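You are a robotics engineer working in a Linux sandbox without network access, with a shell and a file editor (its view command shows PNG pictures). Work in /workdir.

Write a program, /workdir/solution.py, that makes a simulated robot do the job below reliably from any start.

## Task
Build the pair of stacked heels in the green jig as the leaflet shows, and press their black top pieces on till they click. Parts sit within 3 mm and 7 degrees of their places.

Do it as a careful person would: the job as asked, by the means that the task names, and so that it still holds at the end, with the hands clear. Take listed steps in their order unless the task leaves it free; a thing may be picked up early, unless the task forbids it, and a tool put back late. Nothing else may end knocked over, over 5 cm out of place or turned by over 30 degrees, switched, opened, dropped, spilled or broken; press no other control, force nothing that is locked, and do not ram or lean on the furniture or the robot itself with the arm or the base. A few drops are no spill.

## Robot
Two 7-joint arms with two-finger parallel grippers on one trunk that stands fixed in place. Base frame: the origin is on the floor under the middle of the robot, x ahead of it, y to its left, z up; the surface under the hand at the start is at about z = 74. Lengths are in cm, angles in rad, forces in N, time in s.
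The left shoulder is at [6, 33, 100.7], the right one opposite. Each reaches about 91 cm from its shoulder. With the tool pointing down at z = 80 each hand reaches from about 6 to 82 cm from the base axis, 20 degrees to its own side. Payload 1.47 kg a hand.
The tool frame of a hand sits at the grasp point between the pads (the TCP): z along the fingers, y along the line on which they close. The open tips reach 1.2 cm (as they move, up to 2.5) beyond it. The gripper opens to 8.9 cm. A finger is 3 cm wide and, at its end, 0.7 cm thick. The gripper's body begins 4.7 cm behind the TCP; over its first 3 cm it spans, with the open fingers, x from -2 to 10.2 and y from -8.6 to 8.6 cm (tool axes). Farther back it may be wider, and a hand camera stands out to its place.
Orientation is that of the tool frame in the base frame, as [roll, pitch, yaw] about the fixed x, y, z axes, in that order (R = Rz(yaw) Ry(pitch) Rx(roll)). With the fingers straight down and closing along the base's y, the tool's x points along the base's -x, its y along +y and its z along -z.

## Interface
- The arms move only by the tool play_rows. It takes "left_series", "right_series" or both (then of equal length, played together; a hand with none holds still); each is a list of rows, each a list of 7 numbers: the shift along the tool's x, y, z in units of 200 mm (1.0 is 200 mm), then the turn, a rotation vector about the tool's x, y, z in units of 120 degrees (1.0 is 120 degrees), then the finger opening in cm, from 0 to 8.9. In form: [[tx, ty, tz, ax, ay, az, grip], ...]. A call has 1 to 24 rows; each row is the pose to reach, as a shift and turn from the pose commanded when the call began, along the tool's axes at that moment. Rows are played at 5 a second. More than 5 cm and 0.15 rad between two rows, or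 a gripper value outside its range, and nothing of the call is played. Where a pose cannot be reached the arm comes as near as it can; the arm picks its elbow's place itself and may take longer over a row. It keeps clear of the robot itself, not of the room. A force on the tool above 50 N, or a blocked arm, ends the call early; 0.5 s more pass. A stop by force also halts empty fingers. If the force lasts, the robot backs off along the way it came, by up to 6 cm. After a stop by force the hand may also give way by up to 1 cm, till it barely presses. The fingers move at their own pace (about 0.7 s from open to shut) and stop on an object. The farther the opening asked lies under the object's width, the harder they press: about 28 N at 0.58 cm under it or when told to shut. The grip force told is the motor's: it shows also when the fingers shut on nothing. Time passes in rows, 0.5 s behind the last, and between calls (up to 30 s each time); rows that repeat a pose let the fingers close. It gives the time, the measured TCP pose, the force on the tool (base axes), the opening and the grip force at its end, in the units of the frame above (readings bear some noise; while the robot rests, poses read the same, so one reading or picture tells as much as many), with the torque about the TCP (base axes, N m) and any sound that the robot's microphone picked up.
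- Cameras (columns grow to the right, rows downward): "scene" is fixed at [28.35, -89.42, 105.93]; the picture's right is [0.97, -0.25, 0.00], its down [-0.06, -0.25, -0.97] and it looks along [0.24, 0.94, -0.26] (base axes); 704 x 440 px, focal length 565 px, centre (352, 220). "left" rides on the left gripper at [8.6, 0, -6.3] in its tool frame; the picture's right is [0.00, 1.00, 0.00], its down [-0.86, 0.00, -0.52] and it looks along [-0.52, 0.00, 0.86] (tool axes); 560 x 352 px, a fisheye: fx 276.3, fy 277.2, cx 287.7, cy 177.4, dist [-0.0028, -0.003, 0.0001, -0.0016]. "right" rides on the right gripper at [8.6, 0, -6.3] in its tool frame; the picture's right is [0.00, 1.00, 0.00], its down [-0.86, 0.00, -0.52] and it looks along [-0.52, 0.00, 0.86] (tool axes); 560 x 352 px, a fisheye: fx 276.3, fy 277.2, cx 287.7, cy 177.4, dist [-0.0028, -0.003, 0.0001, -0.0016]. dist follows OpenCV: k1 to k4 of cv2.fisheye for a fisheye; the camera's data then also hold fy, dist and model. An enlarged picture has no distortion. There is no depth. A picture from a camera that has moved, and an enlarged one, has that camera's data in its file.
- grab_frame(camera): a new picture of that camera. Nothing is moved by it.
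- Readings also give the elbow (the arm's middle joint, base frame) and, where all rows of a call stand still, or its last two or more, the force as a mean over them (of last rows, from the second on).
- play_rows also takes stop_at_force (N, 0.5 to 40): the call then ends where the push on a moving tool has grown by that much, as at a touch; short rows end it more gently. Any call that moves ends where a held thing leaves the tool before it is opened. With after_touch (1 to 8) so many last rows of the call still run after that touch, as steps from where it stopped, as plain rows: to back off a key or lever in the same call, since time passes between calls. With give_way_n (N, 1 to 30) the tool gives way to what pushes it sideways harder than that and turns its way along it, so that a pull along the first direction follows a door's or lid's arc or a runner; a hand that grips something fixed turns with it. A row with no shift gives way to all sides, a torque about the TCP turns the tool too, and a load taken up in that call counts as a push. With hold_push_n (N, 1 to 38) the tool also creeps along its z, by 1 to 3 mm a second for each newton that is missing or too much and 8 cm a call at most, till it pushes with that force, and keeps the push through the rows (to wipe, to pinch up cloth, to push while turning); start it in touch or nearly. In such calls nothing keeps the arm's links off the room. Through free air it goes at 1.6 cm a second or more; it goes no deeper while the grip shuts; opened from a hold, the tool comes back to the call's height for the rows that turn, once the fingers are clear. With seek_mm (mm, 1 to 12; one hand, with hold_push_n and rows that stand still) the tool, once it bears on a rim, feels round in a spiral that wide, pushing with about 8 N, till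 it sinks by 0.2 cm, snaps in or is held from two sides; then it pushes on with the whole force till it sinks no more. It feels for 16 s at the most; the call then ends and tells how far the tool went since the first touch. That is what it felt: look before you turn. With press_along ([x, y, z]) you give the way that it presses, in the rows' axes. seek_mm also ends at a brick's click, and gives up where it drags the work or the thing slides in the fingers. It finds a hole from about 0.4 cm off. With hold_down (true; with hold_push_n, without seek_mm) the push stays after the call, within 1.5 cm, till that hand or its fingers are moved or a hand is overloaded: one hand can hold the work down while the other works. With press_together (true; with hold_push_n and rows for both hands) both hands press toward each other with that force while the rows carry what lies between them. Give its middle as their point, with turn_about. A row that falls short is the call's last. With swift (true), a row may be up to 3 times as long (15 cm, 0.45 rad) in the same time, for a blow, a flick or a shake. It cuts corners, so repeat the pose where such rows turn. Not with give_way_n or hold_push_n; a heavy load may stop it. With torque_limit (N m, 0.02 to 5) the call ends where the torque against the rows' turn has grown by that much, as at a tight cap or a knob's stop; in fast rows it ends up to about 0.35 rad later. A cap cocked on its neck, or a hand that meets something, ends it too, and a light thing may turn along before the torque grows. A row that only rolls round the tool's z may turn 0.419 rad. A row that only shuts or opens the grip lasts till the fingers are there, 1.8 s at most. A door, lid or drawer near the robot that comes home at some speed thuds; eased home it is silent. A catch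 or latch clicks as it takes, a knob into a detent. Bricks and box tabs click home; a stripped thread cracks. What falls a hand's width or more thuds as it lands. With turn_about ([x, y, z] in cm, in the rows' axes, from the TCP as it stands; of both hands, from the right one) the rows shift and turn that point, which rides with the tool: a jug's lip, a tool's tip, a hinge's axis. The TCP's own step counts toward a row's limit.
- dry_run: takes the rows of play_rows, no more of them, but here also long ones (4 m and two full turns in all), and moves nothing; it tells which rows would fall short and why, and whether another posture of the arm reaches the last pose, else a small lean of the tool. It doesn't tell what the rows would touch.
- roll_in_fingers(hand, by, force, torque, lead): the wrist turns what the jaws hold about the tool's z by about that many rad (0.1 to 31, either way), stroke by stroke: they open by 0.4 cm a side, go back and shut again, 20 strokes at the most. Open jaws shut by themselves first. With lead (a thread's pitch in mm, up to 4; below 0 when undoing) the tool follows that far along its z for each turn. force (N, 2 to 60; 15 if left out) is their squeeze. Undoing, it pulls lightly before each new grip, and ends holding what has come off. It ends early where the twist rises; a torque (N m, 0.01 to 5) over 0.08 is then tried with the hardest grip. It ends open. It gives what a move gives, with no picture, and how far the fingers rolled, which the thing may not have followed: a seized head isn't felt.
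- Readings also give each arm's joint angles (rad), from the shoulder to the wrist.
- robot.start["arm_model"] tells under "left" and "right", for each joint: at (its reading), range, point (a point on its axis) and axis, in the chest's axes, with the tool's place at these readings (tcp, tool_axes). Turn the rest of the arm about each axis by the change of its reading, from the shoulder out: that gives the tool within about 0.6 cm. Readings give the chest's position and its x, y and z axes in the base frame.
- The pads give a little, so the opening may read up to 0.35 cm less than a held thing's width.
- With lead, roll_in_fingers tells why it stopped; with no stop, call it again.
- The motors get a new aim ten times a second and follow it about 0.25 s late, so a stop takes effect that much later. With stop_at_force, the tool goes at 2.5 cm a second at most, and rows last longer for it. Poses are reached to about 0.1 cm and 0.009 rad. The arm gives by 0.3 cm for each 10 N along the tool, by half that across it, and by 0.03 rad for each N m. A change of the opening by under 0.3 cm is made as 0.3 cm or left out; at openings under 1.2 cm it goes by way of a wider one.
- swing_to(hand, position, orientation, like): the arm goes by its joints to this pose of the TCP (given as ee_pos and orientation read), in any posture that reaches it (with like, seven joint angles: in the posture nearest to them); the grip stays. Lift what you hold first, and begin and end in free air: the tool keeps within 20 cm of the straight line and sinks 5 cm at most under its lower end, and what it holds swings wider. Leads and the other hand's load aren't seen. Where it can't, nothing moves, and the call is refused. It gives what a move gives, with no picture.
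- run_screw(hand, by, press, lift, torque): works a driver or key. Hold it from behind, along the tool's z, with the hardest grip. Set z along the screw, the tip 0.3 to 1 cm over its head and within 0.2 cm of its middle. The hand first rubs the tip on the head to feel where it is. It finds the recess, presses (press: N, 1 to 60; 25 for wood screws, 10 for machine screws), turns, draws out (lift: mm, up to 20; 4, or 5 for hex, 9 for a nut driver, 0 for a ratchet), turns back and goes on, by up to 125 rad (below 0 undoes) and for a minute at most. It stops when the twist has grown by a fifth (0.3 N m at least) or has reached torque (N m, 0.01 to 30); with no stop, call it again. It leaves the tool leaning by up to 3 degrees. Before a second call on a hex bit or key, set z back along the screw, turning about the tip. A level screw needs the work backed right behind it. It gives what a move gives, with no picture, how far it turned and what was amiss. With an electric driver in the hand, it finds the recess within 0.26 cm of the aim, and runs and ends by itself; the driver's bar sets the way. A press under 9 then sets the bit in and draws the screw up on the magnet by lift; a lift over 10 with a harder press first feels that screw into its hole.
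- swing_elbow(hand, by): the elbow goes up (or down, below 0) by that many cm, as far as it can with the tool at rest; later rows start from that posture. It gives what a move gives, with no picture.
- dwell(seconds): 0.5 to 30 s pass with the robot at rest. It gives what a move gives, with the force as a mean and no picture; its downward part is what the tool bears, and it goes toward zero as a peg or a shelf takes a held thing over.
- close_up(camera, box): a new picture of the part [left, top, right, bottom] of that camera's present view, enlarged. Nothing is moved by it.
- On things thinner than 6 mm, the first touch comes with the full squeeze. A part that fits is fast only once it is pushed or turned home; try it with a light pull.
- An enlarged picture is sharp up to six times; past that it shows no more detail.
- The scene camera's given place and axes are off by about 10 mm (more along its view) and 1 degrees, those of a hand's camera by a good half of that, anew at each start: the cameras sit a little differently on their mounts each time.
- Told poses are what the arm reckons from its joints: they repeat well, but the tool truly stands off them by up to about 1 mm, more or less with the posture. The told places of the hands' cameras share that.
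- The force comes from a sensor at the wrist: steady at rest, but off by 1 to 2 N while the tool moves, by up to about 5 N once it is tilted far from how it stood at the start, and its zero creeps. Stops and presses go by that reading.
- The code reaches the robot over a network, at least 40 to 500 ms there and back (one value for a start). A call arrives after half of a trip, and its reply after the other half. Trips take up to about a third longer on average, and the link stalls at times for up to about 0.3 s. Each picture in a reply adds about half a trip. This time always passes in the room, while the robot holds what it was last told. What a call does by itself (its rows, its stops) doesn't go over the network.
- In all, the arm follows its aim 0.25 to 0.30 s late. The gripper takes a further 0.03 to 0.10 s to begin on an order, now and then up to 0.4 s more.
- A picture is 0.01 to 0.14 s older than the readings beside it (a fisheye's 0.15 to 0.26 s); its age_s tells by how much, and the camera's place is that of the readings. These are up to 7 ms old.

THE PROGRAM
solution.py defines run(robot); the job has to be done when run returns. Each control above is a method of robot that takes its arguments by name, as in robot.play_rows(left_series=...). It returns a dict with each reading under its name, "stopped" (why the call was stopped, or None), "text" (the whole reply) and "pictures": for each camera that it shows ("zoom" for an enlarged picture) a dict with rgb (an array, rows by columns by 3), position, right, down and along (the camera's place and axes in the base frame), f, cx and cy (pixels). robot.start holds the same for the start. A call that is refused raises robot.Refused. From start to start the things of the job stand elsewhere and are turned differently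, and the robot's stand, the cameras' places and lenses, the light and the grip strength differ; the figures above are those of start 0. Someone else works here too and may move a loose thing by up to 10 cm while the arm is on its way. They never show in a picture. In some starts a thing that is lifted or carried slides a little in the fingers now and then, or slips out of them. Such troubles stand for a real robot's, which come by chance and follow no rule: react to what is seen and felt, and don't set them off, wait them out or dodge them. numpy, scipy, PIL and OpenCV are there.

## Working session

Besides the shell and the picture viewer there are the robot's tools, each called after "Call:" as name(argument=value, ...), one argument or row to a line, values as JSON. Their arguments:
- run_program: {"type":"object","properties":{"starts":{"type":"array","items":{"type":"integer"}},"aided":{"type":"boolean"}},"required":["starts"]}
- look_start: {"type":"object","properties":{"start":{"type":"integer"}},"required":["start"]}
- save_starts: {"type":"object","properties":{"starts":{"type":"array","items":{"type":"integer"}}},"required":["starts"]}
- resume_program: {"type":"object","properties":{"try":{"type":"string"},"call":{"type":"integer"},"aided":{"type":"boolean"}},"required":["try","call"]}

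Start 0 reads:
time: 0.0
left_ee_pos: [49.89, 19.63, 97.95]
left_orientation: [-3.142, 0.0, 3.141]
left_contact_force: [0.0, 0.0, 0.0]
left_moment: [0.0, 0.0, 0.0]
left_finger_gap: 8.87
left_finger_force: 0.0
left_joint angles: [0.274, -0.042, 0.023, 2.053, 0.0, 1.133, -2.847]
left_elbow: [9.8, 31.8, 130.2]
right_ee_pos: [43.86, -14.63, 102.88]
right_orientation: [-3.14, -0.002, -3.142]
right_contact_force: [0.0, 0.0, 0.0]
right_moment: [0.0, 0.0, 0.0]
right_finger_gap: 8.87
right_finger_force: 0.0
right_joint angles: [1.454, -0.323, -0.88, 2.061, -0.257, 1.3, -2.471]
right_elbow: [9.3, -39.61, 129.49]
chest position: [0.01, -0.01, 100.68]
chest axes: [[1.0, -0.0002, 0.0], [0.0002, 1.0, 0.0], [0.0, 0.0, 1.0]]
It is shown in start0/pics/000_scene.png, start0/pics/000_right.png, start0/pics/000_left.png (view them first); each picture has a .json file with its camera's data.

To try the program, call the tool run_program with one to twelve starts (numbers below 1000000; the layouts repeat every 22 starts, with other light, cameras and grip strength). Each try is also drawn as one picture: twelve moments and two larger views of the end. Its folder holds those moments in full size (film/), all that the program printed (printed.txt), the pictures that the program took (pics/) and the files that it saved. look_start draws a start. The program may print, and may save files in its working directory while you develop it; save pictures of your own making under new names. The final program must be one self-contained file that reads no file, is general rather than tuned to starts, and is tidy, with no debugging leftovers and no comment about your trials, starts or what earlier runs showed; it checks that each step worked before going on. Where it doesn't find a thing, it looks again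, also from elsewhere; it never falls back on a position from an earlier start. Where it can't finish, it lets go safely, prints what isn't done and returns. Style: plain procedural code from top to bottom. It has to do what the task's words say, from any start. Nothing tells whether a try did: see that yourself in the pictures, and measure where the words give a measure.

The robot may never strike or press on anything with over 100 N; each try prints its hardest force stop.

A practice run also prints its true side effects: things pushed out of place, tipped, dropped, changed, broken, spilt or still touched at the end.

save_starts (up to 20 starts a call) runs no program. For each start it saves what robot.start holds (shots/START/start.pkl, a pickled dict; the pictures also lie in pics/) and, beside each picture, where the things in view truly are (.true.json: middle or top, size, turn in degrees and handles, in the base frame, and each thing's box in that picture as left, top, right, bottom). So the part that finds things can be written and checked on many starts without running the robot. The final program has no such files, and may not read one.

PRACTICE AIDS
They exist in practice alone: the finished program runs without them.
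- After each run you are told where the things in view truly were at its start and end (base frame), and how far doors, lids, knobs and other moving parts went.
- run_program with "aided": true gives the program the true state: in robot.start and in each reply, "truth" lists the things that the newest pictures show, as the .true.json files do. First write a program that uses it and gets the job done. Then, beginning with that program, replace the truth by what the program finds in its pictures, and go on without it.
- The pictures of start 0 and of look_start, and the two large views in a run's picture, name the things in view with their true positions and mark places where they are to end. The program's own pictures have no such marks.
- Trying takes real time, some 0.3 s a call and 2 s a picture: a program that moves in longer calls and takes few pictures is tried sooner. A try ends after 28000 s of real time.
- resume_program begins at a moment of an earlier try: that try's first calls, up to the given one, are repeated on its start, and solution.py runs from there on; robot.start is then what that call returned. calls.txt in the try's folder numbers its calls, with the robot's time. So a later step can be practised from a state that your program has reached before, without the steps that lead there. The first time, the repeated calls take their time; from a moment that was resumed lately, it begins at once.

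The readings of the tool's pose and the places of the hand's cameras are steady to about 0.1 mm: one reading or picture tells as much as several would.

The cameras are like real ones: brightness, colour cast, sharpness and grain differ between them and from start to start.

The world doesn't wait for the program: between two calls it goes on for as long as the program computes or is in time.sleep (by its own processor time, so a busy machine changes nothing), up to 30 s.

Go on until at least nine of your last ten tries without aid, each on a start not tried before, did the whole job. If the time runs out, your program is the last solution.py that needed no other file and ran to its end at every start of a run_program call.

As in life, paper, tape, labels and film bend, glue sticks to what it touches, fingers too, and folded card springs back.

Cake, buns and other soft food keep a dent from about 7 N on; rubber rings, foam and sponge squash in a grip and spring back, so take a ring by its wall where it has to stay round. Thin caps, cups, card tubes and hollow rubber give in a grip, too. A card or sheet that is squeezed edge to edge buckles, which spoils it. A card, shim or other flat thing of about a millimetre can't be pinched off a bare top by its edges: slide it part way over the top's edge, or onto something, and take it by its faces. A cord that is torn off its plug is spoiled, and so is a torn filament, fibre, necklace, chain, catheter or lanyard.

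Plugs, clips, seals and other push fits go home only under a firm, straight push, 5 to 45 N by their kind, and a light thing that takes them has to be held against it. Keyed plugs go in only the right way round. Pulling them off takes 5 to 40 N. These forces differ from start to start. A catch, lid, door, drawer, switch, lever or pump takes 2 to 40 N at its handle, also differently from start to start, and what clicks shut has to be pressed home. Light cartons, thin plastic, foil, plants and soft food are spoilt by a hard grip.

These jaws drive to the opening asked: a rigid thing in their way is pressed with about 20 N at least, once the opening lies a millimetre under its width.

```bash
cd /workdir && ls -laR . | head -50 && cat start0/pics/*.json; nproc; free -g; python3 -V
```

```text
.:
total 16
drwxr-xr-x  4 agent agent 4096 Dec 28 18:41 .
drwxr-xr-x 22 root  root  4096 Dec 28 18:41 ..
drwxr-xr-x  2 agent agent 4096 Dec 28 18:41 pics
drwxr-xr-x  3 agent agent 4096 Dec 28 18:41 start0

./pics:
total 8
drwxr-xr-x 2 agent agent 4096 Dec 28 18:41 .
drwxr-xr-x 4 agent agent 4096 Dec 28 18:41 ..

./start0:
total 12
drwxr-xr-x 3 agent agent 4096 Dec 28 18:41 .
drwxr-xr-x 4 agent agent 4096 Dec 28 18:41 ..
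drwxr-xr-x 2 agent agent 4096 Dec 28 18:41 pics

./start0/pics:
total 1028
drwxr-xr-x 2 agent agent   4096 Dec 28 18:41 .
drwxr-xr-x 3 agent agent   4096 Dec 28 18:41 ..
-rw-r--r-- 1 agent agent    269 Jan  1  1970 000_left.json
-rw-r--r-- 1 agent agent 249949 Jan  1  1970 000_left.png
-rw-r--r-- 1 agent agent    271 Jan  1  1970 000_right.json
-rw-r--r-- 1 agent agent 276032 Jan  1  1970 000_right.png
-rw-r--r-- 1 agent agent    196 Jan  1  1970 000_scene.json
-rw-r--r-- 1 agent agent 496480 Jan  1  1970 000_scene.png
{"position": [41.31, 19.67, 104.33], "right": [-0.0007, 1.0, 0.001], "down": [0.8561, 0.0002, 0.5168], "along": [0.5168, 0.0013, -0.8561], "f": 276.3, "cx": 287.7, "cy": 177.4, "fy": 277.2, "dist": [-0.0028, -0.003, 0.0001, -0.0016], "model": "fisheye", "age_s": 0.187}{"position": [35.3, -14.57, 109.16], "right": [-0.0008, 1.0, -0.001], "down": [0.8562, 0.0012, 0.5166], "along": [0.5166, -0.0004, -0.8562], "f": 276.3, "cx": 287.7, "cy": 177.4, "fy": 277.2, "dist": [-0.0028, -0.003, 0.0001, -0.0016], "model": "fisheye", "age_s": 0.197}{"position": [28.35, -89.42, 105.93], "right": [0.9687, -0.2483, 0.0], "down": [-0.0649, -0.2531, -0.9653], "along": [0.2396, 0.935, -0.2613], "f": 565.4, "cx": 352.0, "cy": 220.0, "age_s": 0.126}2
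               total        used        free      shared  buff/cache   available
Mem:               3           0           3           0           0           3
Swap:              0           0           0
Python 3.13.15
```

View /workdir/start0/pics/000_scene.png

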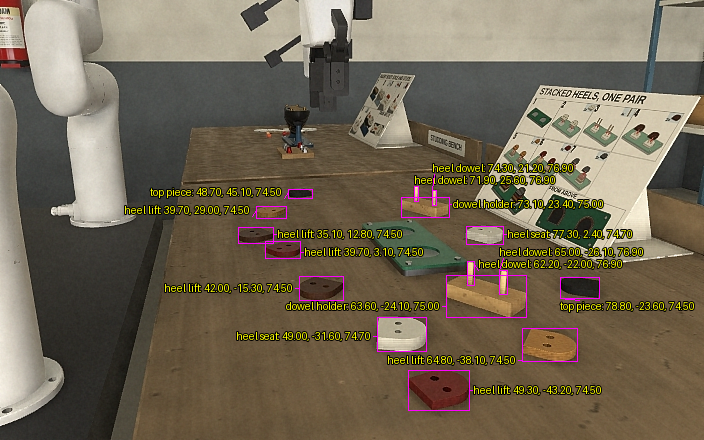

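View /workdir/start0/pics/000_right.png

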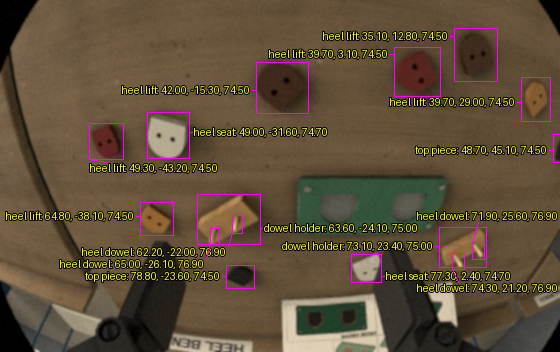

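View /workdir/start0/pics/000_left.png

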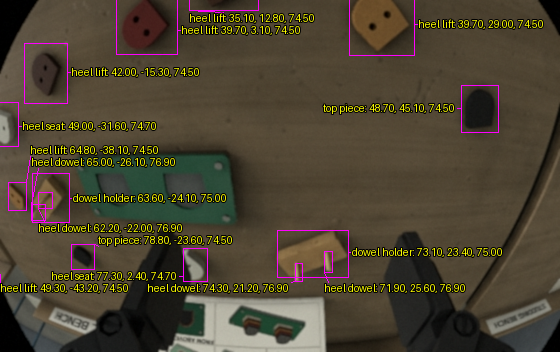

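Call:
save_starts(
  starts=[0,1,2,3,4,5,6,7,8,9,10,11],
)

```text
shots/0: start.pkl, pics/000_scene.true.json, pics/000_right.true.json, pics/000_left.true.json
shots/1: start.pkl, pics/000_scene.true.json, pics/000_right.true.json, pics/000_left.true.json
shots/2: start.pkl, pics/000_scene.true.json, pics/000_right.true.json, pics/000_left.true.json
shots/3: start.pkl, pics/000_scene.true.json, pics/000_right.true.json, pics/000_left.true.json
shots/4: start.pkl, pics/000_scene.true.json, pics/000_right.true.json, pics/000_left.true.json
shots/5: start.pkl, pics/000_scene.true.json, pics/000_right.true.json, pics/000_left.true.json
shots/6: start.pkl, pics/000_scene.true.json, pics/000_right.true.json, pics/000_left.true.json
shots/7: start.pkl, pics/000_scene.true.json, pics/000_right.true.json, pics/000_left.true.json
shots/8: start.pkl, pics/000_scene.true.json, pics/000_right.true.json, pics/000_left.true.json
shots/9: start.pkl, pics/000_scene.true.json, pics/000_right.true.json, pics/000_left.true.json
shots/10: start.pkl, pics/000_scene.true.json, pics/000_right.true.json, pics/000_left.true.json
shots/11: start.pkl, pics/000_scene.true.json, pics/000_right.true.json, pics/000_left.true.json
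```

```bash
cd /workdir && cat > solution.py <<'EOF'
import numpy as np
from PIL import Image
def run(robot):
    s = robot.start
    for k, v in s.items():
        if k != 'pictures':
            print(k, ':', v)
    r = robot.close_up(camera='scene', box=[480, 70, 704, 270])
    print(r['text'])
    for k,v in r['pictures'].items():
        print(k, {a:(b if a!='rgb' else b.shape) for a,b in v.items()})
    r = robot.close_up(camera='scene', box=[490, 85, 610, 175])
    r = robot.close_up(camera='scene', box=[580, 85, 700, 175])
    r = robot.close_up(camera='scene', box=[490, 160, 610, 250])
    r = robot.close_up(camera='scene', box=[550, 160, 670, 250])
    r = robot.close_up(camera='scene', box=[360, 200, 480, 290])
    r = robot.close_up(camera='right', box=[280, 160, 460, 250])
    for k,v in r['pictures'].items():
        print(k, {a:(b if a!='rgb' else b.shape) for a,b in v.items()})
EOF
```

```text
(no output)
```

Call:
run_program(
  starts=[0],
  aided=true,
)

```text
start 0: the program ran to its end; ended at 2 s after 7 calls; force stops 0; side effects: none; picture: runs/002_start0/film.png
truly, at the start (base frame, cm): heel seat middle [77.3, 2.4, 74.7], turned -59.0 degrees; heel dowel middle [71.9, 25.6, 76.9], turned -61.0 degrees; heel dowel middle [74.3, 21.2, 76.9], turned -61.0 degrees; heel lift middle [35.1, 12.8, 74.5], turned 114.0 degrees; heel lift middle [39.7, 29.0, 74.5], turned 135.0 degrees; heel lift middle [39.7, 3.1, 74.5], turned -145.0 degrees; heel seat middle [49.0, -31.6, 74.7], turned -109.0 degrees; heel dowel middle [62.2, -22.0, 76.9], turned -57.0 degrees; heel dowel middle [65.0, -26.1, 76.9], turned -57.0 degrees; heel lift middle [42.0, -15.3, 74.5], turned 136.0 degrees; heel lift middle [64.8, -38.1,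 74.5], turned -131.0 degrees; heel lift middle [49.3, -43.2, 74.5], turned -79.0 degrees; top piece middle [48.7, 45.1, 74.5], turned 101.0 degrees; top piece middle [78.8, -23.6, 74.5], turned 53.0 degrees; dowel holder middle [73.1, 23.4, 75.0], turned -61.0 degrees; dowel holder middle [63.6, -24.1, 75.0], turned -57.0 degrees
truly, at the end (base frame, cm): heel seat middle [77.3, 2.4, 74.7], turned -59.0 degrees; heel dowel middle [71.9, 25.6, 76.9], turned -61.0 degrees; heel dowel middle [74.3, 21.2, 76.9], turned -61.0 degrees; heel lift middle [35.1, 12.8, 74.5], turned 114.0 degrees; heel lift middle [39.7, 29.0, 74.5], turned 135.0 degrees; heel lift middle [39.7, 3.1, 74.5], turned -145.0 degrees; heel seat middle [49.0, -31.6, 74.7], turned -109.0 degrees; heel dowel middle [62.2, -22.0, 76.9], turned -57.0 degrees; heel dowel middle [65.0, -26.1, 76.9], turned -57.0 degrees; heel lift middle [42.0, -15.3, 74.5], turned 136.0 degrees; heel lift middle [64.8, -38.1, 74.5], turned -131.0 degrees; heel lift middle [49.3, -43.2, 74.5], turned -79.0 degrees; top piece middle [48.7, 45.1, 74.5], turned 101.0 degrees; top piece middle [78.8, -23.6, 74.5], turned 53.0 degrees; dowel holder middle [73.1, 23.4, 75.0], turned -61.0 degrees; dowel holder middle [63.6, -24.1, 75.0], turned -57.0 degrees
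', 'centre': [78.8, -23.6, 74.5], 'size': [4.6, 5.1, 1.0], 'yaw': 53.0, 'tilt': 0, 'foot_top_z': [74.0, 75.0]}, {'name': 'dowel holder', 'centre': [73.1, 23.4, 75.0], 'size': [10.0, 4.5, 2.0], 'yaw': -61.0, 'tilt': 0, 'foot_top_z': [74.0, 76.0]}, {'name': 'dowel holder', 'centre': [63.6, -24.1, 75.0], 'size': [10.0, 4.5, 2.0], 'yaw': -57.0, 'tilt': 0, 'foot_top_z': [74.0, 76.0]}]
arm_model : {'left': {'at': [0.27332, -0.04241, 0.02217, 2.05251, 0.00035, 1.13254, -2.84576], 'range': [[-3.05433, 3.05433], [-2.02458, 2.05949], [-3.05433, 3.05433], [-0.05236, 3.15905], [-3.05433, 3.05433], [-1.65806, 3.10669], [-3.05433, 3.05433]], 'point': [[6.0, 33.0, 0.0], [6.0, 33.0, 0.0], [4.8, 33.34, 29.27], [9.82, 31.81, 29.5], [42.63, 21.83, 21.95], [42.63, 21.83, 21.95], [49.9, 19.63, 12.24]], 'axis': [[0.0, 0.0, -1.0], [0.2699, 0.9629, 0.0], [0.0409, -0.0115, -0.9991], [0.2912, 0.9567, 0.0009], [-0.866, 0.2632, 0.4252], [0.291, 0.9567, 0.0006], [0.0007, -0.0009, 1.0]], 'slides': [False, False, False, False, False, False, False], 'tcp': [49.89, 19.64, -2.74], 'tool_axes': [[-1.0, -0.0004, 0.0007], [-0.0004, 1.0, 0.0009], [-0.0007, 0.0009, -1.0]]}, 'right': {'at': [1.45403, -0.32306, -0.87982, 2.06193, -0.25691, 1.29992, -2.47121], 'range': [[-3.05433, 3.05433], [-2.02458, 2.05949], [-3.05433, 3.05433], [-0.05236, 3.15905], [-3.05433, 3.05433], [-1.65806, 3.10669], [-3.05433, 3.05433]], 'point': [[6.0, -33.0, 0.0], [6.0, -33.0, 0.0], [4.92, -42.24, 27.78], [9.3, -39.56, 28.85], [37.94, -19.34, 26.86], [37.94, -19.34, 26.86], [43.89, -14.62, 17.15]], 'axis': [[0.0, 0.0, 1.0], [-0.9932, 0.1165, 0.0], [-0.037, -0.3153, 0.9483], [-0.5479, 0.8, 0.2446], [0.7544, 0.5989, -0.2688], [-0.6218, 0.7832, -0.0001], [-0.0009, -0.0009, -1.0]], 'slides': [False, False, False, False, False, False, False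], 'tcp': [43.87, -14.63, 2.17], 'tool_axes': [[-1.0, -0.0006, 0.0009], [-0.0006, 1.0, -0.0009], [-0.0009, -0.0009, -1.0]]}}
2.20 times; it has an f, cx and cy of its own
zoom {'position': array([ 28.35, -89.42, 105.93]), 'right': array([ 0.9687, -0.2483,  0.    ]), 'down': array([-0.0649, -0.2531, -0.9653]), 'along': array([ 0.2396,  0.935 , -0.2613]), 'f': 1244.0, 'cx': -70.4, 'cy': 330.0, 'age_s': 0.119, 'rgb': (440, 704, 3)}
zoom {'position': array([ 35.3 , -14.56, 109.16]), 'right': array([-0.001,  1.   , -0.001]), 'down': array([0.8562, 0.0014, 0.5166]), 'along': array([ 5.166e-01, -3.000e-04, -8.562e-01]), 'f': 726.8, 'cx': 20.5, 'cy': 192.9, 'age_s': 0.213, 'rgb': (560, 560, 3)}
```

```bash
cd /workdir && ls -R runs | head -50; cat runs/002_start0/printed.txt | cut -c1-1500; cat runs/002_start0/calls.txt; cat shots/0/pics/000_scene.true.json
```

```text
runs:
002_start0

runs/002_start0:
calls.txt
film
film.png
pics
printed.txt
solution.py

runs/002_start0/film:
00_0s.png
01_0s.png
02_0s.png
03_0s.png
04_0s.png
05_0s.png
06_2s.png
07_2s.png
08_2s.png
09_2s.png
10_2s.png
11_2s.png

runs/002_start0/pics:
000_left.json
000_left.png
000_right.json
000_right.png
000_scene.json
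000_scene.png
001_zoom.json
001_zoom.png
002_zoom.json
002_zoom.png
003_zoom.json
003_zoom.png
004_zoom.json
004_zoom.png
005_zoom.json
005_zoom.png
006_zoom.json
006_zoom.png
007_zoom.json
007_zoom.png
stopped : None
text : time: 0.0
left_ee_pos: [49.89, 19.63, 97.95]
left_orientation: [-3.142, 0.0, 3.141]
left_contact_force: [0.0, 0.0, 0.0]
left_moment: [0.0, 0.0, 0.0]
left_finger_gap: 8.87
left_finger_force: 0.0
left_joint angles: [0.274, -0.042, 0.023, 2.053, 0.0, 1.133, -2.847]
left_elbow: [9.8, 31.8, 130.2]
right_ee_pos: [43.86, -14.63, 102.88]
right_orientation: [-3.14, -0.002, -3.142]
right_contact_force: [0.0, 0.0, 0.0]
right_moment: [0.0, 0.0, 0.0]
right_finger_gap: 8.87
right_finger_force: 0.0
right_joint angles: [1.454, -0.323, -0.88, 2.061, -0.257, 1.3, -2.471]
right_elbow: [9.3, -39.61, 129.49]
chest position: [0.01, -0.01, 100.68]
chest axes: [[1.0, -0.0002, 0.0], [0.0002, 1.0, 0.0], [0.0, 0.0, 1.0]]
time : 0.0
left_ee_pos : [49.89, 19.63, 97.95]
left_orientation : [-3.142, 0.0, 3.141]
left_contact_force : [0.0, 0.0, 0.0]
left_moment : [0.0, 0.0, 0.0]
left_finger_gap : 8.87
left_finger_force : 0.0
left_joint angles : [0.274, -0.042, 0.023, 2.053, 0.0, 1.133, -2.847]
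left_elbow : [9.8, 31.8, 130.2]
right_ee_pos : [43.86, -14.63, 102.88]
right_orientation : [-3.14, -0.002, -3.142]
right_contact_force : [0.0, 0.0, 0.0]
right_moment : [0.0, 0.0, 0.0]
right_finger_gap : 8.87
right_finger_force : 0.0
right_joint angles : [1.454, -0.323, -0.88, 2.061, -0.257, 1.3, -2.471]
right_elbow : [9.3, -39.61, 129.49]
chest position : [0.01, -0.01, 100.68]
chest axes : [[1.0, -0.0002, 0.0], [0.0002, 1.0, 0.0], [0.0, 0.0, 1.0]]
truth : [{'name': 'heel seat', 'centre': [77.3, 2.4, 74.7], 'size': [5.8, 5.7, 1.5], 'yaw': -59.0, 'tilt': 0, 'foot_top_z': [74.0, 75.5]}, {'name': 'heel dowel', 'centre': [71.9, 25.6, 76.9], 'size': [0.8, 0.8, 4.6], 'yaw': -61.0, 'tilt': 0, 'foot_top_z': [74.6, 79.2]}, {'name': 'heel dowel', 'centre': [74.3, 21.2, 76.9], 'size': [0.8, 0.8, 4.6], 'yaw': -61.0, 'tilt': 0, 'foot_top_z': [74.6, 79.2]}, {'name': 'heel lift', 'centre': [35.1, 12.8, 74.5], 'size': [5.5, 5.5, 1.0], 'yaw': 114.0, 'tilt': 0, 'foot_top_z': [74.0, 75.0]}, {'name': 'heel lift', 'centre': [39.7, 29.0, 74.5], 'size': [5.2, 5.4, 1.0], 'yaw': 135.0, 'tilt': 0, 'foot_top_z': [74.0, 75.0]}, {'name': 'heel lift', 'centre': [39.7, 3.1, 74.5], 'size': [4.9, 5.2, 1.0], 'yaw': -145.0, 'tilt': 0, 'foot_top_z': [74.0, 75.0]}, {'name': 'heel seat', 'centre': [49.0, -31.6, 74.7], 'size': [5.8, 5.7, 1.5], 'yaw': -109.0, 'tilt': 0, 'foot_top_z': [74.0, 75.5]}, {'name': 'heel dowel', 'centre': [62.2, -22.0, 76.9], 'size': [0.8, 0.8, 4.6], 'yaw': -57.0, 'tilt': 0, 'foot_top_z': [74.6, 79.2]}, {'name': 'heel dowel', 'centre': [65.0, -26.1, 76.9], 'size': [0.8, 0.8, 4.6], 'yaw': -57.0, 'tilt': 0, 'foot_top_z': [74.6, 79.2]}, {'name': 'heel lift', 'centre': [42.0, -15.3, 74.5], 'size': [5.5, 5.5, 1.0], 'yaw': 136.0, 'tilt': 0, 'foot_top_z': [74.0, 75.0]}, {'name': 'heel lift',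 'centre': [64.8, -38.1, 74.5], 'size': [5.2, 5.4, 1.0], 'yaw': -131.0, 'tilt': 0, 'foot_top_z': [74.0, 75.0]}, {'name': 'heel lift', 'centre': [49.3, -
arm_model : {'left': {'at': [0.27332, -0.04241, 0.02217, 2.05251, 0.00035, 1.13254, -2.84576], 'range': [[-3.05433, 3.05433], [-2.02458, 2.05949], [-3.05433, 3.05433], [-0.05236, 3.15905], [-3.05433, 3.05433], [-1.65806, 3.10669], [-3.05433, 3.05433]], 'point': [[6.0, 33.0, 0.0], [6.0, 33.0, 0.0], [4.8, 33.34, 29.27], [9.82, 31.81, 29.5], [42.63, 21.83, 21.95], [42.63, 21.83, 21.95], [49.9, 19.63, 12.24]], 'axis': [[0.0, 0.0, -1.0], [0.2699, 0.9629, 0.0], [0.0409, -0.0115, -0.9991], [0.2912, 0.9567, 0.0009], [-0.866, 0.2632, 0.4252], [0.291, 0.9567, 0.0006], [0.0007, -0.0009, 1.0]], 'slides': [False, False, False, False, False, False, False], 'tcp': [49.89, 19.64, -2.74], 'tool_axes': [[-1.0, -0.0004, 0.0007], [-0.0004, 1.0, 0.0009], [-0.0007, 0.0009, -1.0]]}, 'right': {'at': [1.45403, -0.32306, -0.87982, 2.06193, -0.25691, 1.29992, -2.47121], 'range': [[-3.05433, 3.05433], [-2.02458, 2.05949], [-3.05433, 3.05433], [-0.05236, 3.15905], [-3.05433, 3.05433], [-1.65806, 3.10669], [-3.05433, 3.05433]], 'point': [[6.0, -33.0, 0.0], [6.0, -33.0, 0.0], [4.92, -42.24, 27.78], [9.3, -39.56, 28.85], [37.94, -19.34, 26.86], [37.94, -19.34, 26.86], [43.89, -14.62, 17.15]], 'axis': [[0.0, 0.0, 1.0], [-0.9932, 0.1165, 0.0], [-0.037, -0.3153, 0.9483], [-0.5479, 0.8, 0.2446], [0.7544, 0.5989, -0.2688], [-0.6218, 0.7832, -0.0001], [-0.0009, -0.0009, -1.0]], 'slides': [False, False, False, False, False, False, False], 'tcp': [43.87, -14.63, 2.17], 'tool_axes': [[-1.0, -0.0006, 0.0009], [-0.000
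2.20 times; it has an f, cx and cy of its own
zoom {'position': array([ 28.35, -89.42, 105.93]), 'right': array([ 0.9687, -0.2483,  0.    ]), 'down': array([-0.0649, -0.2531, -0.9653]), 'along': array([ 0.2396,  0.935 , -0.2613]), 'f': 1244.0, 'cx': -70.4, 'cy': 330.0, 'age_s': 0.119, 'rgb': (440, 704, 3)}
zoom {'position': array([ 35.3 , -14.56, 109.16]), 'right': array([-0.001,  1.   , -0.001]), 'down': array([0.8562, 0.0014, 0.5166]), 'along': array([ 5.166e-01, -3.000e-04, -8.562e-01]), 'f': 726.8, 'cx': 20.5, 'cy': 192.9, 'age_s': 0.213, 'rgb': (560, 560, 3)}
1 0.2 s close_up
2 0.5 s close_up
3 0.8 s close_up
4 1.2 s close_up
5 1.5 s close_up
6 1.9 s close_up
7 2.2 s close_up
{"time_s": 0.0, "things": [{"name": "heel seat", "centre": [77.3, 2.4, 74.7], "size": [5.8, 5.7, 1.5], "yaw": -59.0, "tilt": 0, "foot_top_z": [74.0, 75.5], "box": [466, 226, 503, 244]}, {"name": "heel dowel", "centre": [71.9, 25.6, 76.9], "size": [0.8, 0.8, 4.6], "yaw": -61.0, "tilt": 0, "foot_top_z": [74.6, 79.2], "box": [414, 186, 418, 201]}, {"name": "heel dowel", "centre": [74.3, 21.2, 76.9], "size": [0.8, 0.8, 4.6], "yaw": -61.0, "tilt": 0, "foot_top_z": [74.6, 79.2], "box": [432, 190, 436, 205]}, {"name": "heel lift", "centre": [35.1, 12.8, 74.5], "size": [5.5, 5.5, 1.0], "yaw": 114.0, "tilt": 0, "foot_top_z": [74.0, 75.0], "box": [238, 227, 273, 243]}, {"name": "heel lift", "centre": [39.7, 29.0, 74.5], "size": [5.2, 5.4, 1.0], "yaw": 135.0, "tilt": 0, "foot_top_z": [74.0, 75.0], "box": [256, 206, 286, 218]}, {"name": "heel lift", "centre": [39.7, 3.1, 74.5], "size": [4.9, 5.2, 1.0], "yaw": -145.0, "tilt": 0, "foot_top_z": [74.0, 75.0], "box": [265, 241, 300, 258]}, {"name": "heel seat", "centre": [49.0, -31.6, 74.7], "size": [5.8, 5.7, 1.5], "yaw": -109.0, "tilt": 0, "foot_top_z": [74.0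, 75.5], "box": [377, 317, 426, 351]}, {"name": "heel dowel", "centre": [62.2, -22.0, 76.9], "size": [0.8, 0.8, 4.6], "yaw": -57.0, "tilt": 0, "foot_top_z": [74.6, 79.2], "box": [467, 261, 474, 285]}, {"name": "heel dowel", "centre": [65.0, -26.1, 76.9], "size": [0.8, 0.8, 4.6], "yaw": -57.0, "tilt": 0, "foot_top_z": [74.6, 79.2], "box": [499, 270, 507, 294]}, {"name": "heel lift", "centre": [42.0, -15.3, 74.5], "size": [5.5, 5.5, 1.0], "yaw": 136.0, "tilt": 0, "foot_top_z": [74.0, 75.0], "box": [299, 276, 343, 300]}, {"name": "heel lift", "centre": [64.8, -38.1, 74.5], "size": [5.2, 5.4, 1.0], "yaw": -131.0, "tilt": 0, "foot_top_z": [74.0, 75.0], "box": [522, 328, 577, 361]}, {"name": "heel lift", "centre": [49.3, -43.2, 74.5], "size": [4.9, 5.2, 1.0], "yaw": -79.0, "tilt": 0, "foot_top_z": [74.0, 75.0], "box": [408, 370, 469, 410]}, {"name": "top piece", "centre": [48.7, 45.1, 74.5], "size": [4.6, 5.1, 1.0], "yaw": 101.0, "tilt": 0, "foot_top_z": [74.0, 75.0], "box": [288, 189, 312, 198]}, {"name": "top piece", "centre": [78.8, -23.6, 74.5], "size": [4.6, 5.1, 1.0], "yaw": 53.0, "tilt": 0, "foot_top_z": [74.0, 75.0], "box": [560, 277, 599, 298]}, {"name": "dowel holder", "centre": [73.1, 23.4, 75.0], "size": [10.0, 4.5, 2.0], "yaw": -61.0, "tilt": 0, "foot_top_z": [74.0, 76.0], "box": [401, 197, 449, 217]}, {"name": "dowel holder", "centre": [63.6, -24.1, 75.0], "size": [10.0, 4.5, 2.0], "yaw": -57.0, "tilt": 0, "foot_top_z": [74.0, 76.0], "box": [446, 275, 526, 317]}]}
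```

View /workdir/runs/002_start0/film.png

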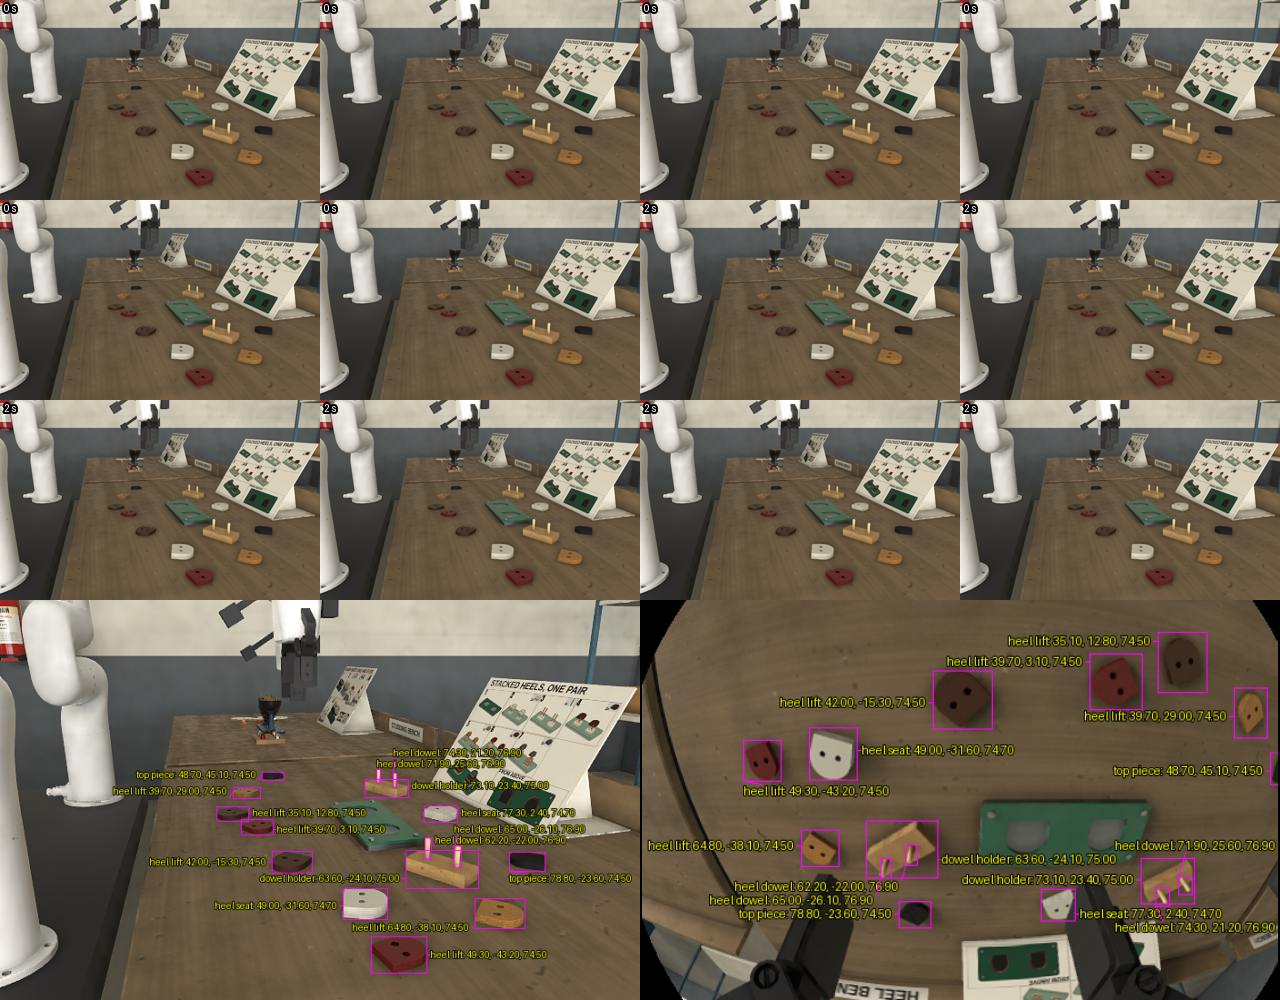

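View /workdir/runs/002_start0/pics/001_zoom.png

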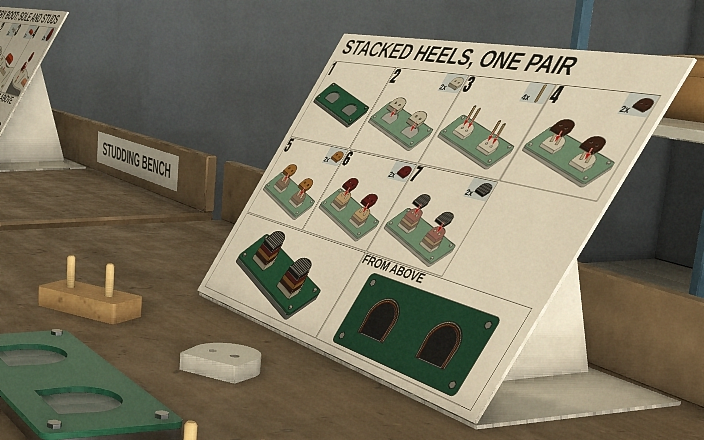

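View /workdir/runs/002_start0/pics/002_zoom.png

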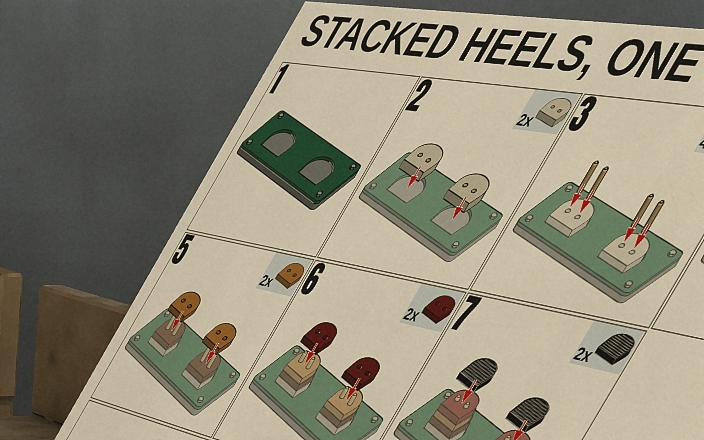

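View /workdir/runs/002_start0/pics/003_zoom.png

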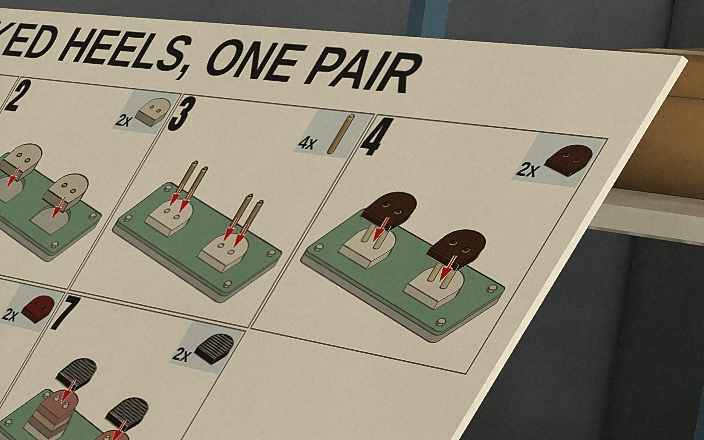

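View /workdir/runs/002_start0/pics/004_zoom.png

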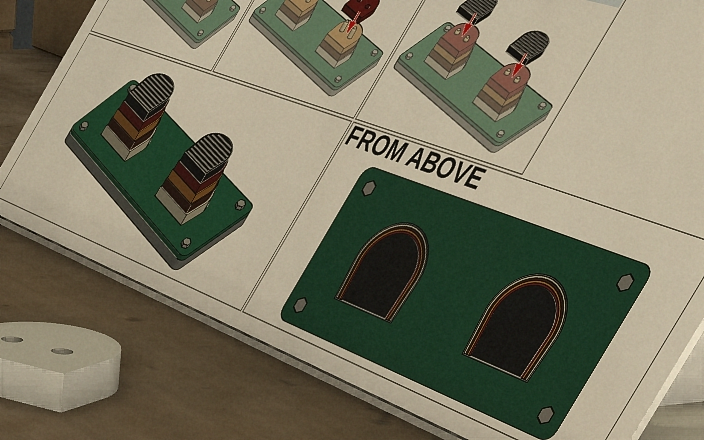

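View /workdir/runs/002_start0/pics/007_zoom.png

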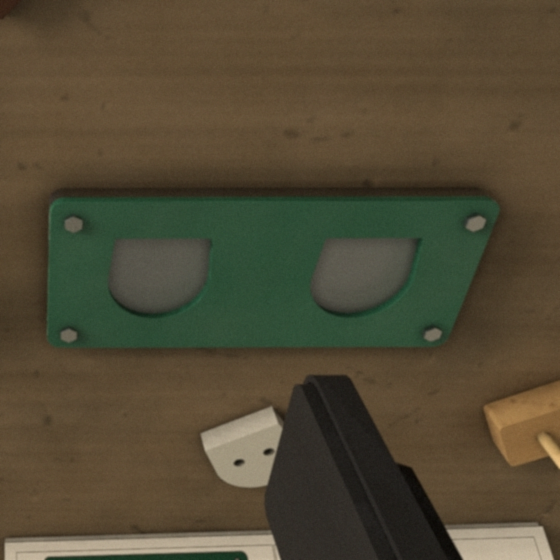

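```bash
cd /workdir && cat > /tmp/m.py <<'EOF'
import json, pickle, numpy as np
from PIL import Image
ims=[]
for s in range(12):
    d=pickle.load(open(f'shots/{s}/start.pkl','rb'))
    ims.append(d['pictures']['scene']['rgb'])
    print(s, d['left_ee_pos'], d['right_ee_pos'], d['chest position'], d['pictures']['scene']['position'], d['pictures']['scene']['f'], d['pictures']['left']['f'])
    t=json.load(open(f'shots/{s}/pics/000_scene.true.json'))['things']
    print('   ', [(x['name'][-5:], x['centre'], x['size'][0], x['yaw']) for x in t if 'dowel' not in x['name'] or 'holder' in x['name']])
for k in range(2):
    m=np.vstack([np.hstack(ims[k*6+i*2:k*6+i*2+2]) for i in range(3)])
    Image.fromarray(m).save(f'/tmp/scenes{k}.png')
EOF
python3 /tmp/m.py
```

```text
0 [49.89, 19.63, 97.95] [43.86, -14.63, 102.88] [0.01, -0.01, 100.68] [ 28.35 -89.42 105.93] 565.4 276.3
    [(' seat', [77.3, 2.4, 74.7], 5.8, -59.0), (' lift', [35.1, 12.8, 74.5], 5.5, 114.0), (' lift', [39.7, 29.0, 74.5], 5.2, 135.0), (' lift', [39.7, 3.1, 74.5], 4.9, -145.0), (' seat', [49.0, -31.6, 74.7], 5.8, -109.0), (' lift', [42.0, -15.3, 74.5], 5.5, 136.0), (' lift', [64.8, -38.1, 74.5], 5.2, -131.0), (' lift', [49.3, -43.2, 74.5], 4.9, -79.0), ('piece', [48.7, 45.1, 74.5], 4.6, 101.0), ('piece', [78.8, -23.6, 74.5], 4.6, 53.0), ('older', [73.1, 23.4, 75.0], 10.0, -61.0), ('older', [63.6, -24.1, 75.0], 10.0, -57.0)]
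1 [45.37, 9.11, 99.52] [45.99, -39.49, 99.24] [0.01, -0.0, 100.69] [ 31.7   59.17 116.12] 557.7 276.3
    [(' seat', [74.3, -17.3, 74.7], 5.8, 113.0), (' lift', [48.1, -2.0, 74.5], 5.5, -159.0), (' lift', [55.8, 7.1, 74.5], 5.2, -11.0), (' lift', [79.3, -6.2, 74.5], 4.9, 102.0), (' seat', [53.3, -40.6, 74.7], 5.8, -71.0), (' lift', [79.2, -27.4, 74.5], 5.5, 86.0), (' lift', [48.4, -29.5, 74.5], 5.2, 151.0), (' lift', [75.9, -52.2, 74.5], 4.9, 171.0), ('piece', [40.4, 7.3, 74.5], 4.6, -74.0), ('piece', [77.6, -40.9, 74.5], 4.6, -80.0), ('older', [66.8, -35.0, 75.0], 10.0, -67.0), ('older', [75.3, 8.5, 75.0], 10.0, -61.0)]
2 [43.8, 14.95, 104.75] [40.55, -22.3, 106.36] [0.02, -0.0, 100.7] [ -7.75 -82.31 112.4 ] 604.4 276.3
    [(' seat', [47.2, -12.5, 74.7], 5.8, -111.0), (' lift', [65.9, 17.9, 74.5], 5.5, 113.0), (' lift', [55.1, 20.0, 74.5], 5.2, -70.0), (' lift', [54.3, -3.7, 74.5], 4.9, 38.0), (' seat', [64.2, -30.8, 74.7], 5.8, -5.0), (' lift', [50.8, -57.6, 74.5], 5.5, 85.0), (' lift', [76.9, -24.5, 74.5], 5.2, 126.0), (' lift', [50.3, -35.3, 74.5], 4.9, -72.0), ('piece', [67.1, 32.7, 74.5], 4.6, -72.0), ('piece', [89.5, -35.4, 74.5], 4.6, 118.0)]
3 [38.94, 4.28, 108.95] [37.67, -26.88, 108.91] [0.01, -0.0, 100.7] [  5.25  56.6  129.01] 604.4 276.3
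    [(' seat', [41.4, -3.9, 74.7], 5.8, -82.0), (' lift', [42.7, -17.0, 74.5], 5.5, 165.0), (' lift', [50.8, -17.3, 74.5], 5.2, -15.0), (' lift', [74.1, -14.1, 74.5], 4.9, -104.0), (' seat', [73.0, -26.7, 74.7], 5.8, 157.0), (' lift', [48.1, -31.3, 74.5], 5.5, 22.0), (' lift', [57.0, -37.2, 74.5], 5.2, -115.0), (' lift', [67.6, -49.4, 74.5], 4.9, 81.0), ('piece', [65.5, 24.3, 74.5], 4.6, 12.0), ('piece', [34.8, -47.0, 74.5], 4.6, -107.0)]
4 [35.82, 15.84, 108.87] [41.79, -19.93, 106.26] [0.01, -0.0, 100.69] [  26.64 -115.72  140.52] 604.4 276.3
    [(' seat', [77.8, 0.8, 74.7], 5.8, 117.0), (' lift', [66.7, 32.2, 74.5], 5.5, -11.0), (' lift', [73.0, 11.8, 74.5], 5.2, 81.0), (' lift', [56.9, 45.0, 74.5], 4.9, -125.0), (' seat', [64.7, -28.6, 74.7], 5.8, 160.0), (' lift', [35.4, -30.9, 74.5], 5.5, 167.0), (' lift', [76.2, -24.3, 74.5], 5.2, -112.0), (' lift', [45.6, -39.4, 74.5], 4.9, -63.0), ('piece', [49.0, 11.5, 74.5], 4.6, 98.0), ('piece', [47.2, -1.5, 74.5], 4.6, 61.0), ('older', [65.8, -10.2, 75.0], 10.0, -120.0)]
5 [42.31, 18.7, 101.59] [43.48, -15.81, 100.15] [-0.01, -0.0, 100.7] [ 53.62 -86.75 113.81] 585.8 276.3
    [(' seat', [72.9, 9.8, 74.7], 5.8, -34.0), (' lift', [62.5, 36.2, 74.5], 5.5, 144.0), (' lift', [49.2, 37.3, 74.5], 5.2, 68.0), (' lift', [46.1, 4.5, 74.5], 4.9, 39.0), (' seat', [54.4, -31.4, 74.7], 5.8, 58.0), (' lift', [80.9, -27.3, 74.5], 5.5, -96.0), (' lift', [49.3, -16.7, 74.5], 5.2, -151.0), (' lift', [62.5, -17.7, 74.5], 4.9, 39.0), ('piece', [47.3, 19.7, 74.5], 4.6, -139.0), ('piece', [44.6, -31.4, 74.5], 4.6, 70.0), ('older', [70.4, -13.9, 75.0], 10.0, -90.0), ('older', [72.8, 26.8, 75.0], 10.0, -71.0)]
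6 [42.62, 18.19, 104.27] [42.15, -19.11, 106.82] [-0.01, -0.0, 100.69] [ -5.83  75.9  111.03] 604.4 276.3
    [(' seat', [46.1, -9.9, 74.7], 5.8, 49.0), (' lift', [67.0, 43.0, 74.5], 5.5, -26.0), (' lift', [80.2, 11.0, 74.5], 5.2, -39.0), (' lift', [56.3, 22.7, 74.5], 4.9, -166.0), (' seat', [74.7, -39.4, 74.7], 5.8, 54.0), (' lift', [58.5, -37.8, 74.5], 5.5, 61.0), (' lift', [78.1, 1.8, 74.5], 5.2, -147.0), (' lift', [46.4, -29.8, 74.5], 4.9, -75.0), ('piece', [65.4, 17.1, 74.5], 4.6, -178.0), ('piece', [55.0, -28.7, 74.5], 4.6, -10.0), ('older', [75.2, 24.8, 75.0], 10.0, -80.0)]
7 [43.66, 15.43, 104.59] [42.46, -18.47, 103.89] [0.01, 0.03, 100.71] [  4.77 103.46 122.56] 604.4 276.3
    [(' seat', [73.7, -0.9, 74.7], 5.8, -97.0), (' lift', [53.9, 25.0, 74.5], 5.5, 17.0), (' lift', [45.3, 12.0, 74.5], 5.2, 25.0), (' lift', [47.9, -12.7, 74.5], 4.9, 163.0), (' seat', [59.8, -32.0, 74.7], 5.8, 140.0), (' lift', [53.5, -43.5, 74.5], 5.5, -49.0), (' lift', [44.4, -21.4, 74.5], 5.2, 141.0), (' lift', [74.4, -14.0, 74.5], 4.9, 136.0), ('piece', [63.9, 33.0, 74.5], 4.6, -165.0), ('piece', [60.7, -53.8, 74.5], 4.6, -160.0), ('older', [64.2, 9.8, 75.0], 10.0, -80.0)]
8 [49.42, 20.31, 99.56] [42.23, -25.14, 106.11] [0.01, -0.01, 100.69] [  7.01 -84.08 113.56] 568.2 276.3
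    [(' seat', [47.4, -18.0, 74.7], 5.8, 39.0), (' lift', [44.8, 6.4, 74.5], 5.5, 100.0), (' lift', [67.7, 8.1, 74.5], 5.2, -160.0), (' lift', [43.8, -8.3, 74.5], 4.9, -33.0), (' seat', [54.9, -7.8, 74.7], 5.8, 15.0), (' lift', [53.7, -32.4, 74.5], 5.5, -81.0), (' lift', [85.3, -16.8, 74.5], 5.2, 117.0), (' lift', [73.8, -47.8, 74.5], 4.9, 12.0), ('piece', [62.2, 33.9, 74.5], 4.6, 126.0), ('piece', [91.7, -33.9, 74.5], 4.6, 141.0), ('older', [66.1, 19.2, 75.0], 10.0, -72.0), ('older', [64.9, -34.9, 75.0], 10.0, -64.0)]
9 [43.68, 15.21, 105.63] [55.01, -33.16, 102.33] [0.0, -0.01, 100.7] [ 15.55  77.17 111.66] 593.8 276.3
    [(' seat', [56.2, 8.7, 74.7], 5.8, 83.0), (' lift', [47.8, 32.4, 74.5], 5.5, -59.0), (' lift', [72.6, -8.2, 74.5], 5.2, 165.0), (' lift', [45.8, 9.4, 74.5], 4.9, -11.0), (' seat', [73.2, -30.3, 74.7], 5.8, -17.0), (' lift', [45.1, -21.6, 74.5], 5.5, -13.0), (' lift', [69.5, -44.7, 74.5], 5.2, 153.0), (' lift', [37.8, -43.9, 74.5], 4.9, -110.0), ('piece', [42.6, -7.1, 74.5], 4.6, 34.0), ('piece', [53.5, -31.5, 74.5], 4.6, -173.0), ('older', [81.3, -33.7, 75.0], 10.0, -89.0), ('older', [66.4, 17.9, 75.0], 10.0, -117.0)]
10 [40.23, 32.62, 103.55] [39.88, -54.36, 107.01] [-0.01, -0.0, 100.7] [ 18.51  86.19 119.31] 567.3 276.3
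    [(' seat', [56.1, 26.5, 74.7], 5.8, 110.0), (' lift', [39.7, 36.4, 74.5], 5.5, -103.0), (' lift', [37.6, 6.4, 74.5], 5.2, 169.0), (' lift', [55.6, 46.2, 74.5], 4.9, 99.0), (' seat', [44.9, -7.3, 74.7], 5.8, -27.0), (' lift', [55.0, -22.0, 74.5], 5.5, -66.0), (' lift', [74.6, -3.8, 74.5], 5.2, 155.0), (' lift', [69.9, -32.6, 74.5], 4.9, -91.0), ('piece', [43.8, 23.2, 74.5], 4.6, 174.0), ('piece', [76.8, -21.1, 74.5], 4.6, -111.0), ('older', [72.7, 22.6, 75.0], 10.0, -127.0)]
11 [44.13, 13.97, 98.73] [42.07, -19.35, 106.13] [0.01, -0.02, 100.68] [ 22.64  77.74 123.28] 526.1 276.3
    [(' seat', [72.0, 21.0, 74.7], 5.8, -101.0), (' lift', [73.0, 3.7, 74.5], 5.5, 155.0), (' lift', [48.4, 7.2, 74.5], 5.2, -150.0), (' lift', [42.4, -11.9, 74.5], 4.9, 72.0), (' seat', [33.2, -24.5, 74.7], 5.8, 55.0), (' lift', [47.2, -21.1, 74.5], 5.5, 112.0), (' lift', [37.5, -44.3, 74.5], 5.2, 162.0), (' lift', [63.7, -51.5, 74.5], 4.9, 36.0), ('piece', [47.2, 30.8, 74.5], 4.6, 124.0), ('piece', [46.0, -35.2, 74.5], 4.6, 103.0), ('older', [60.8, 7.3, 75.0], 10.0, -84.0)]
```

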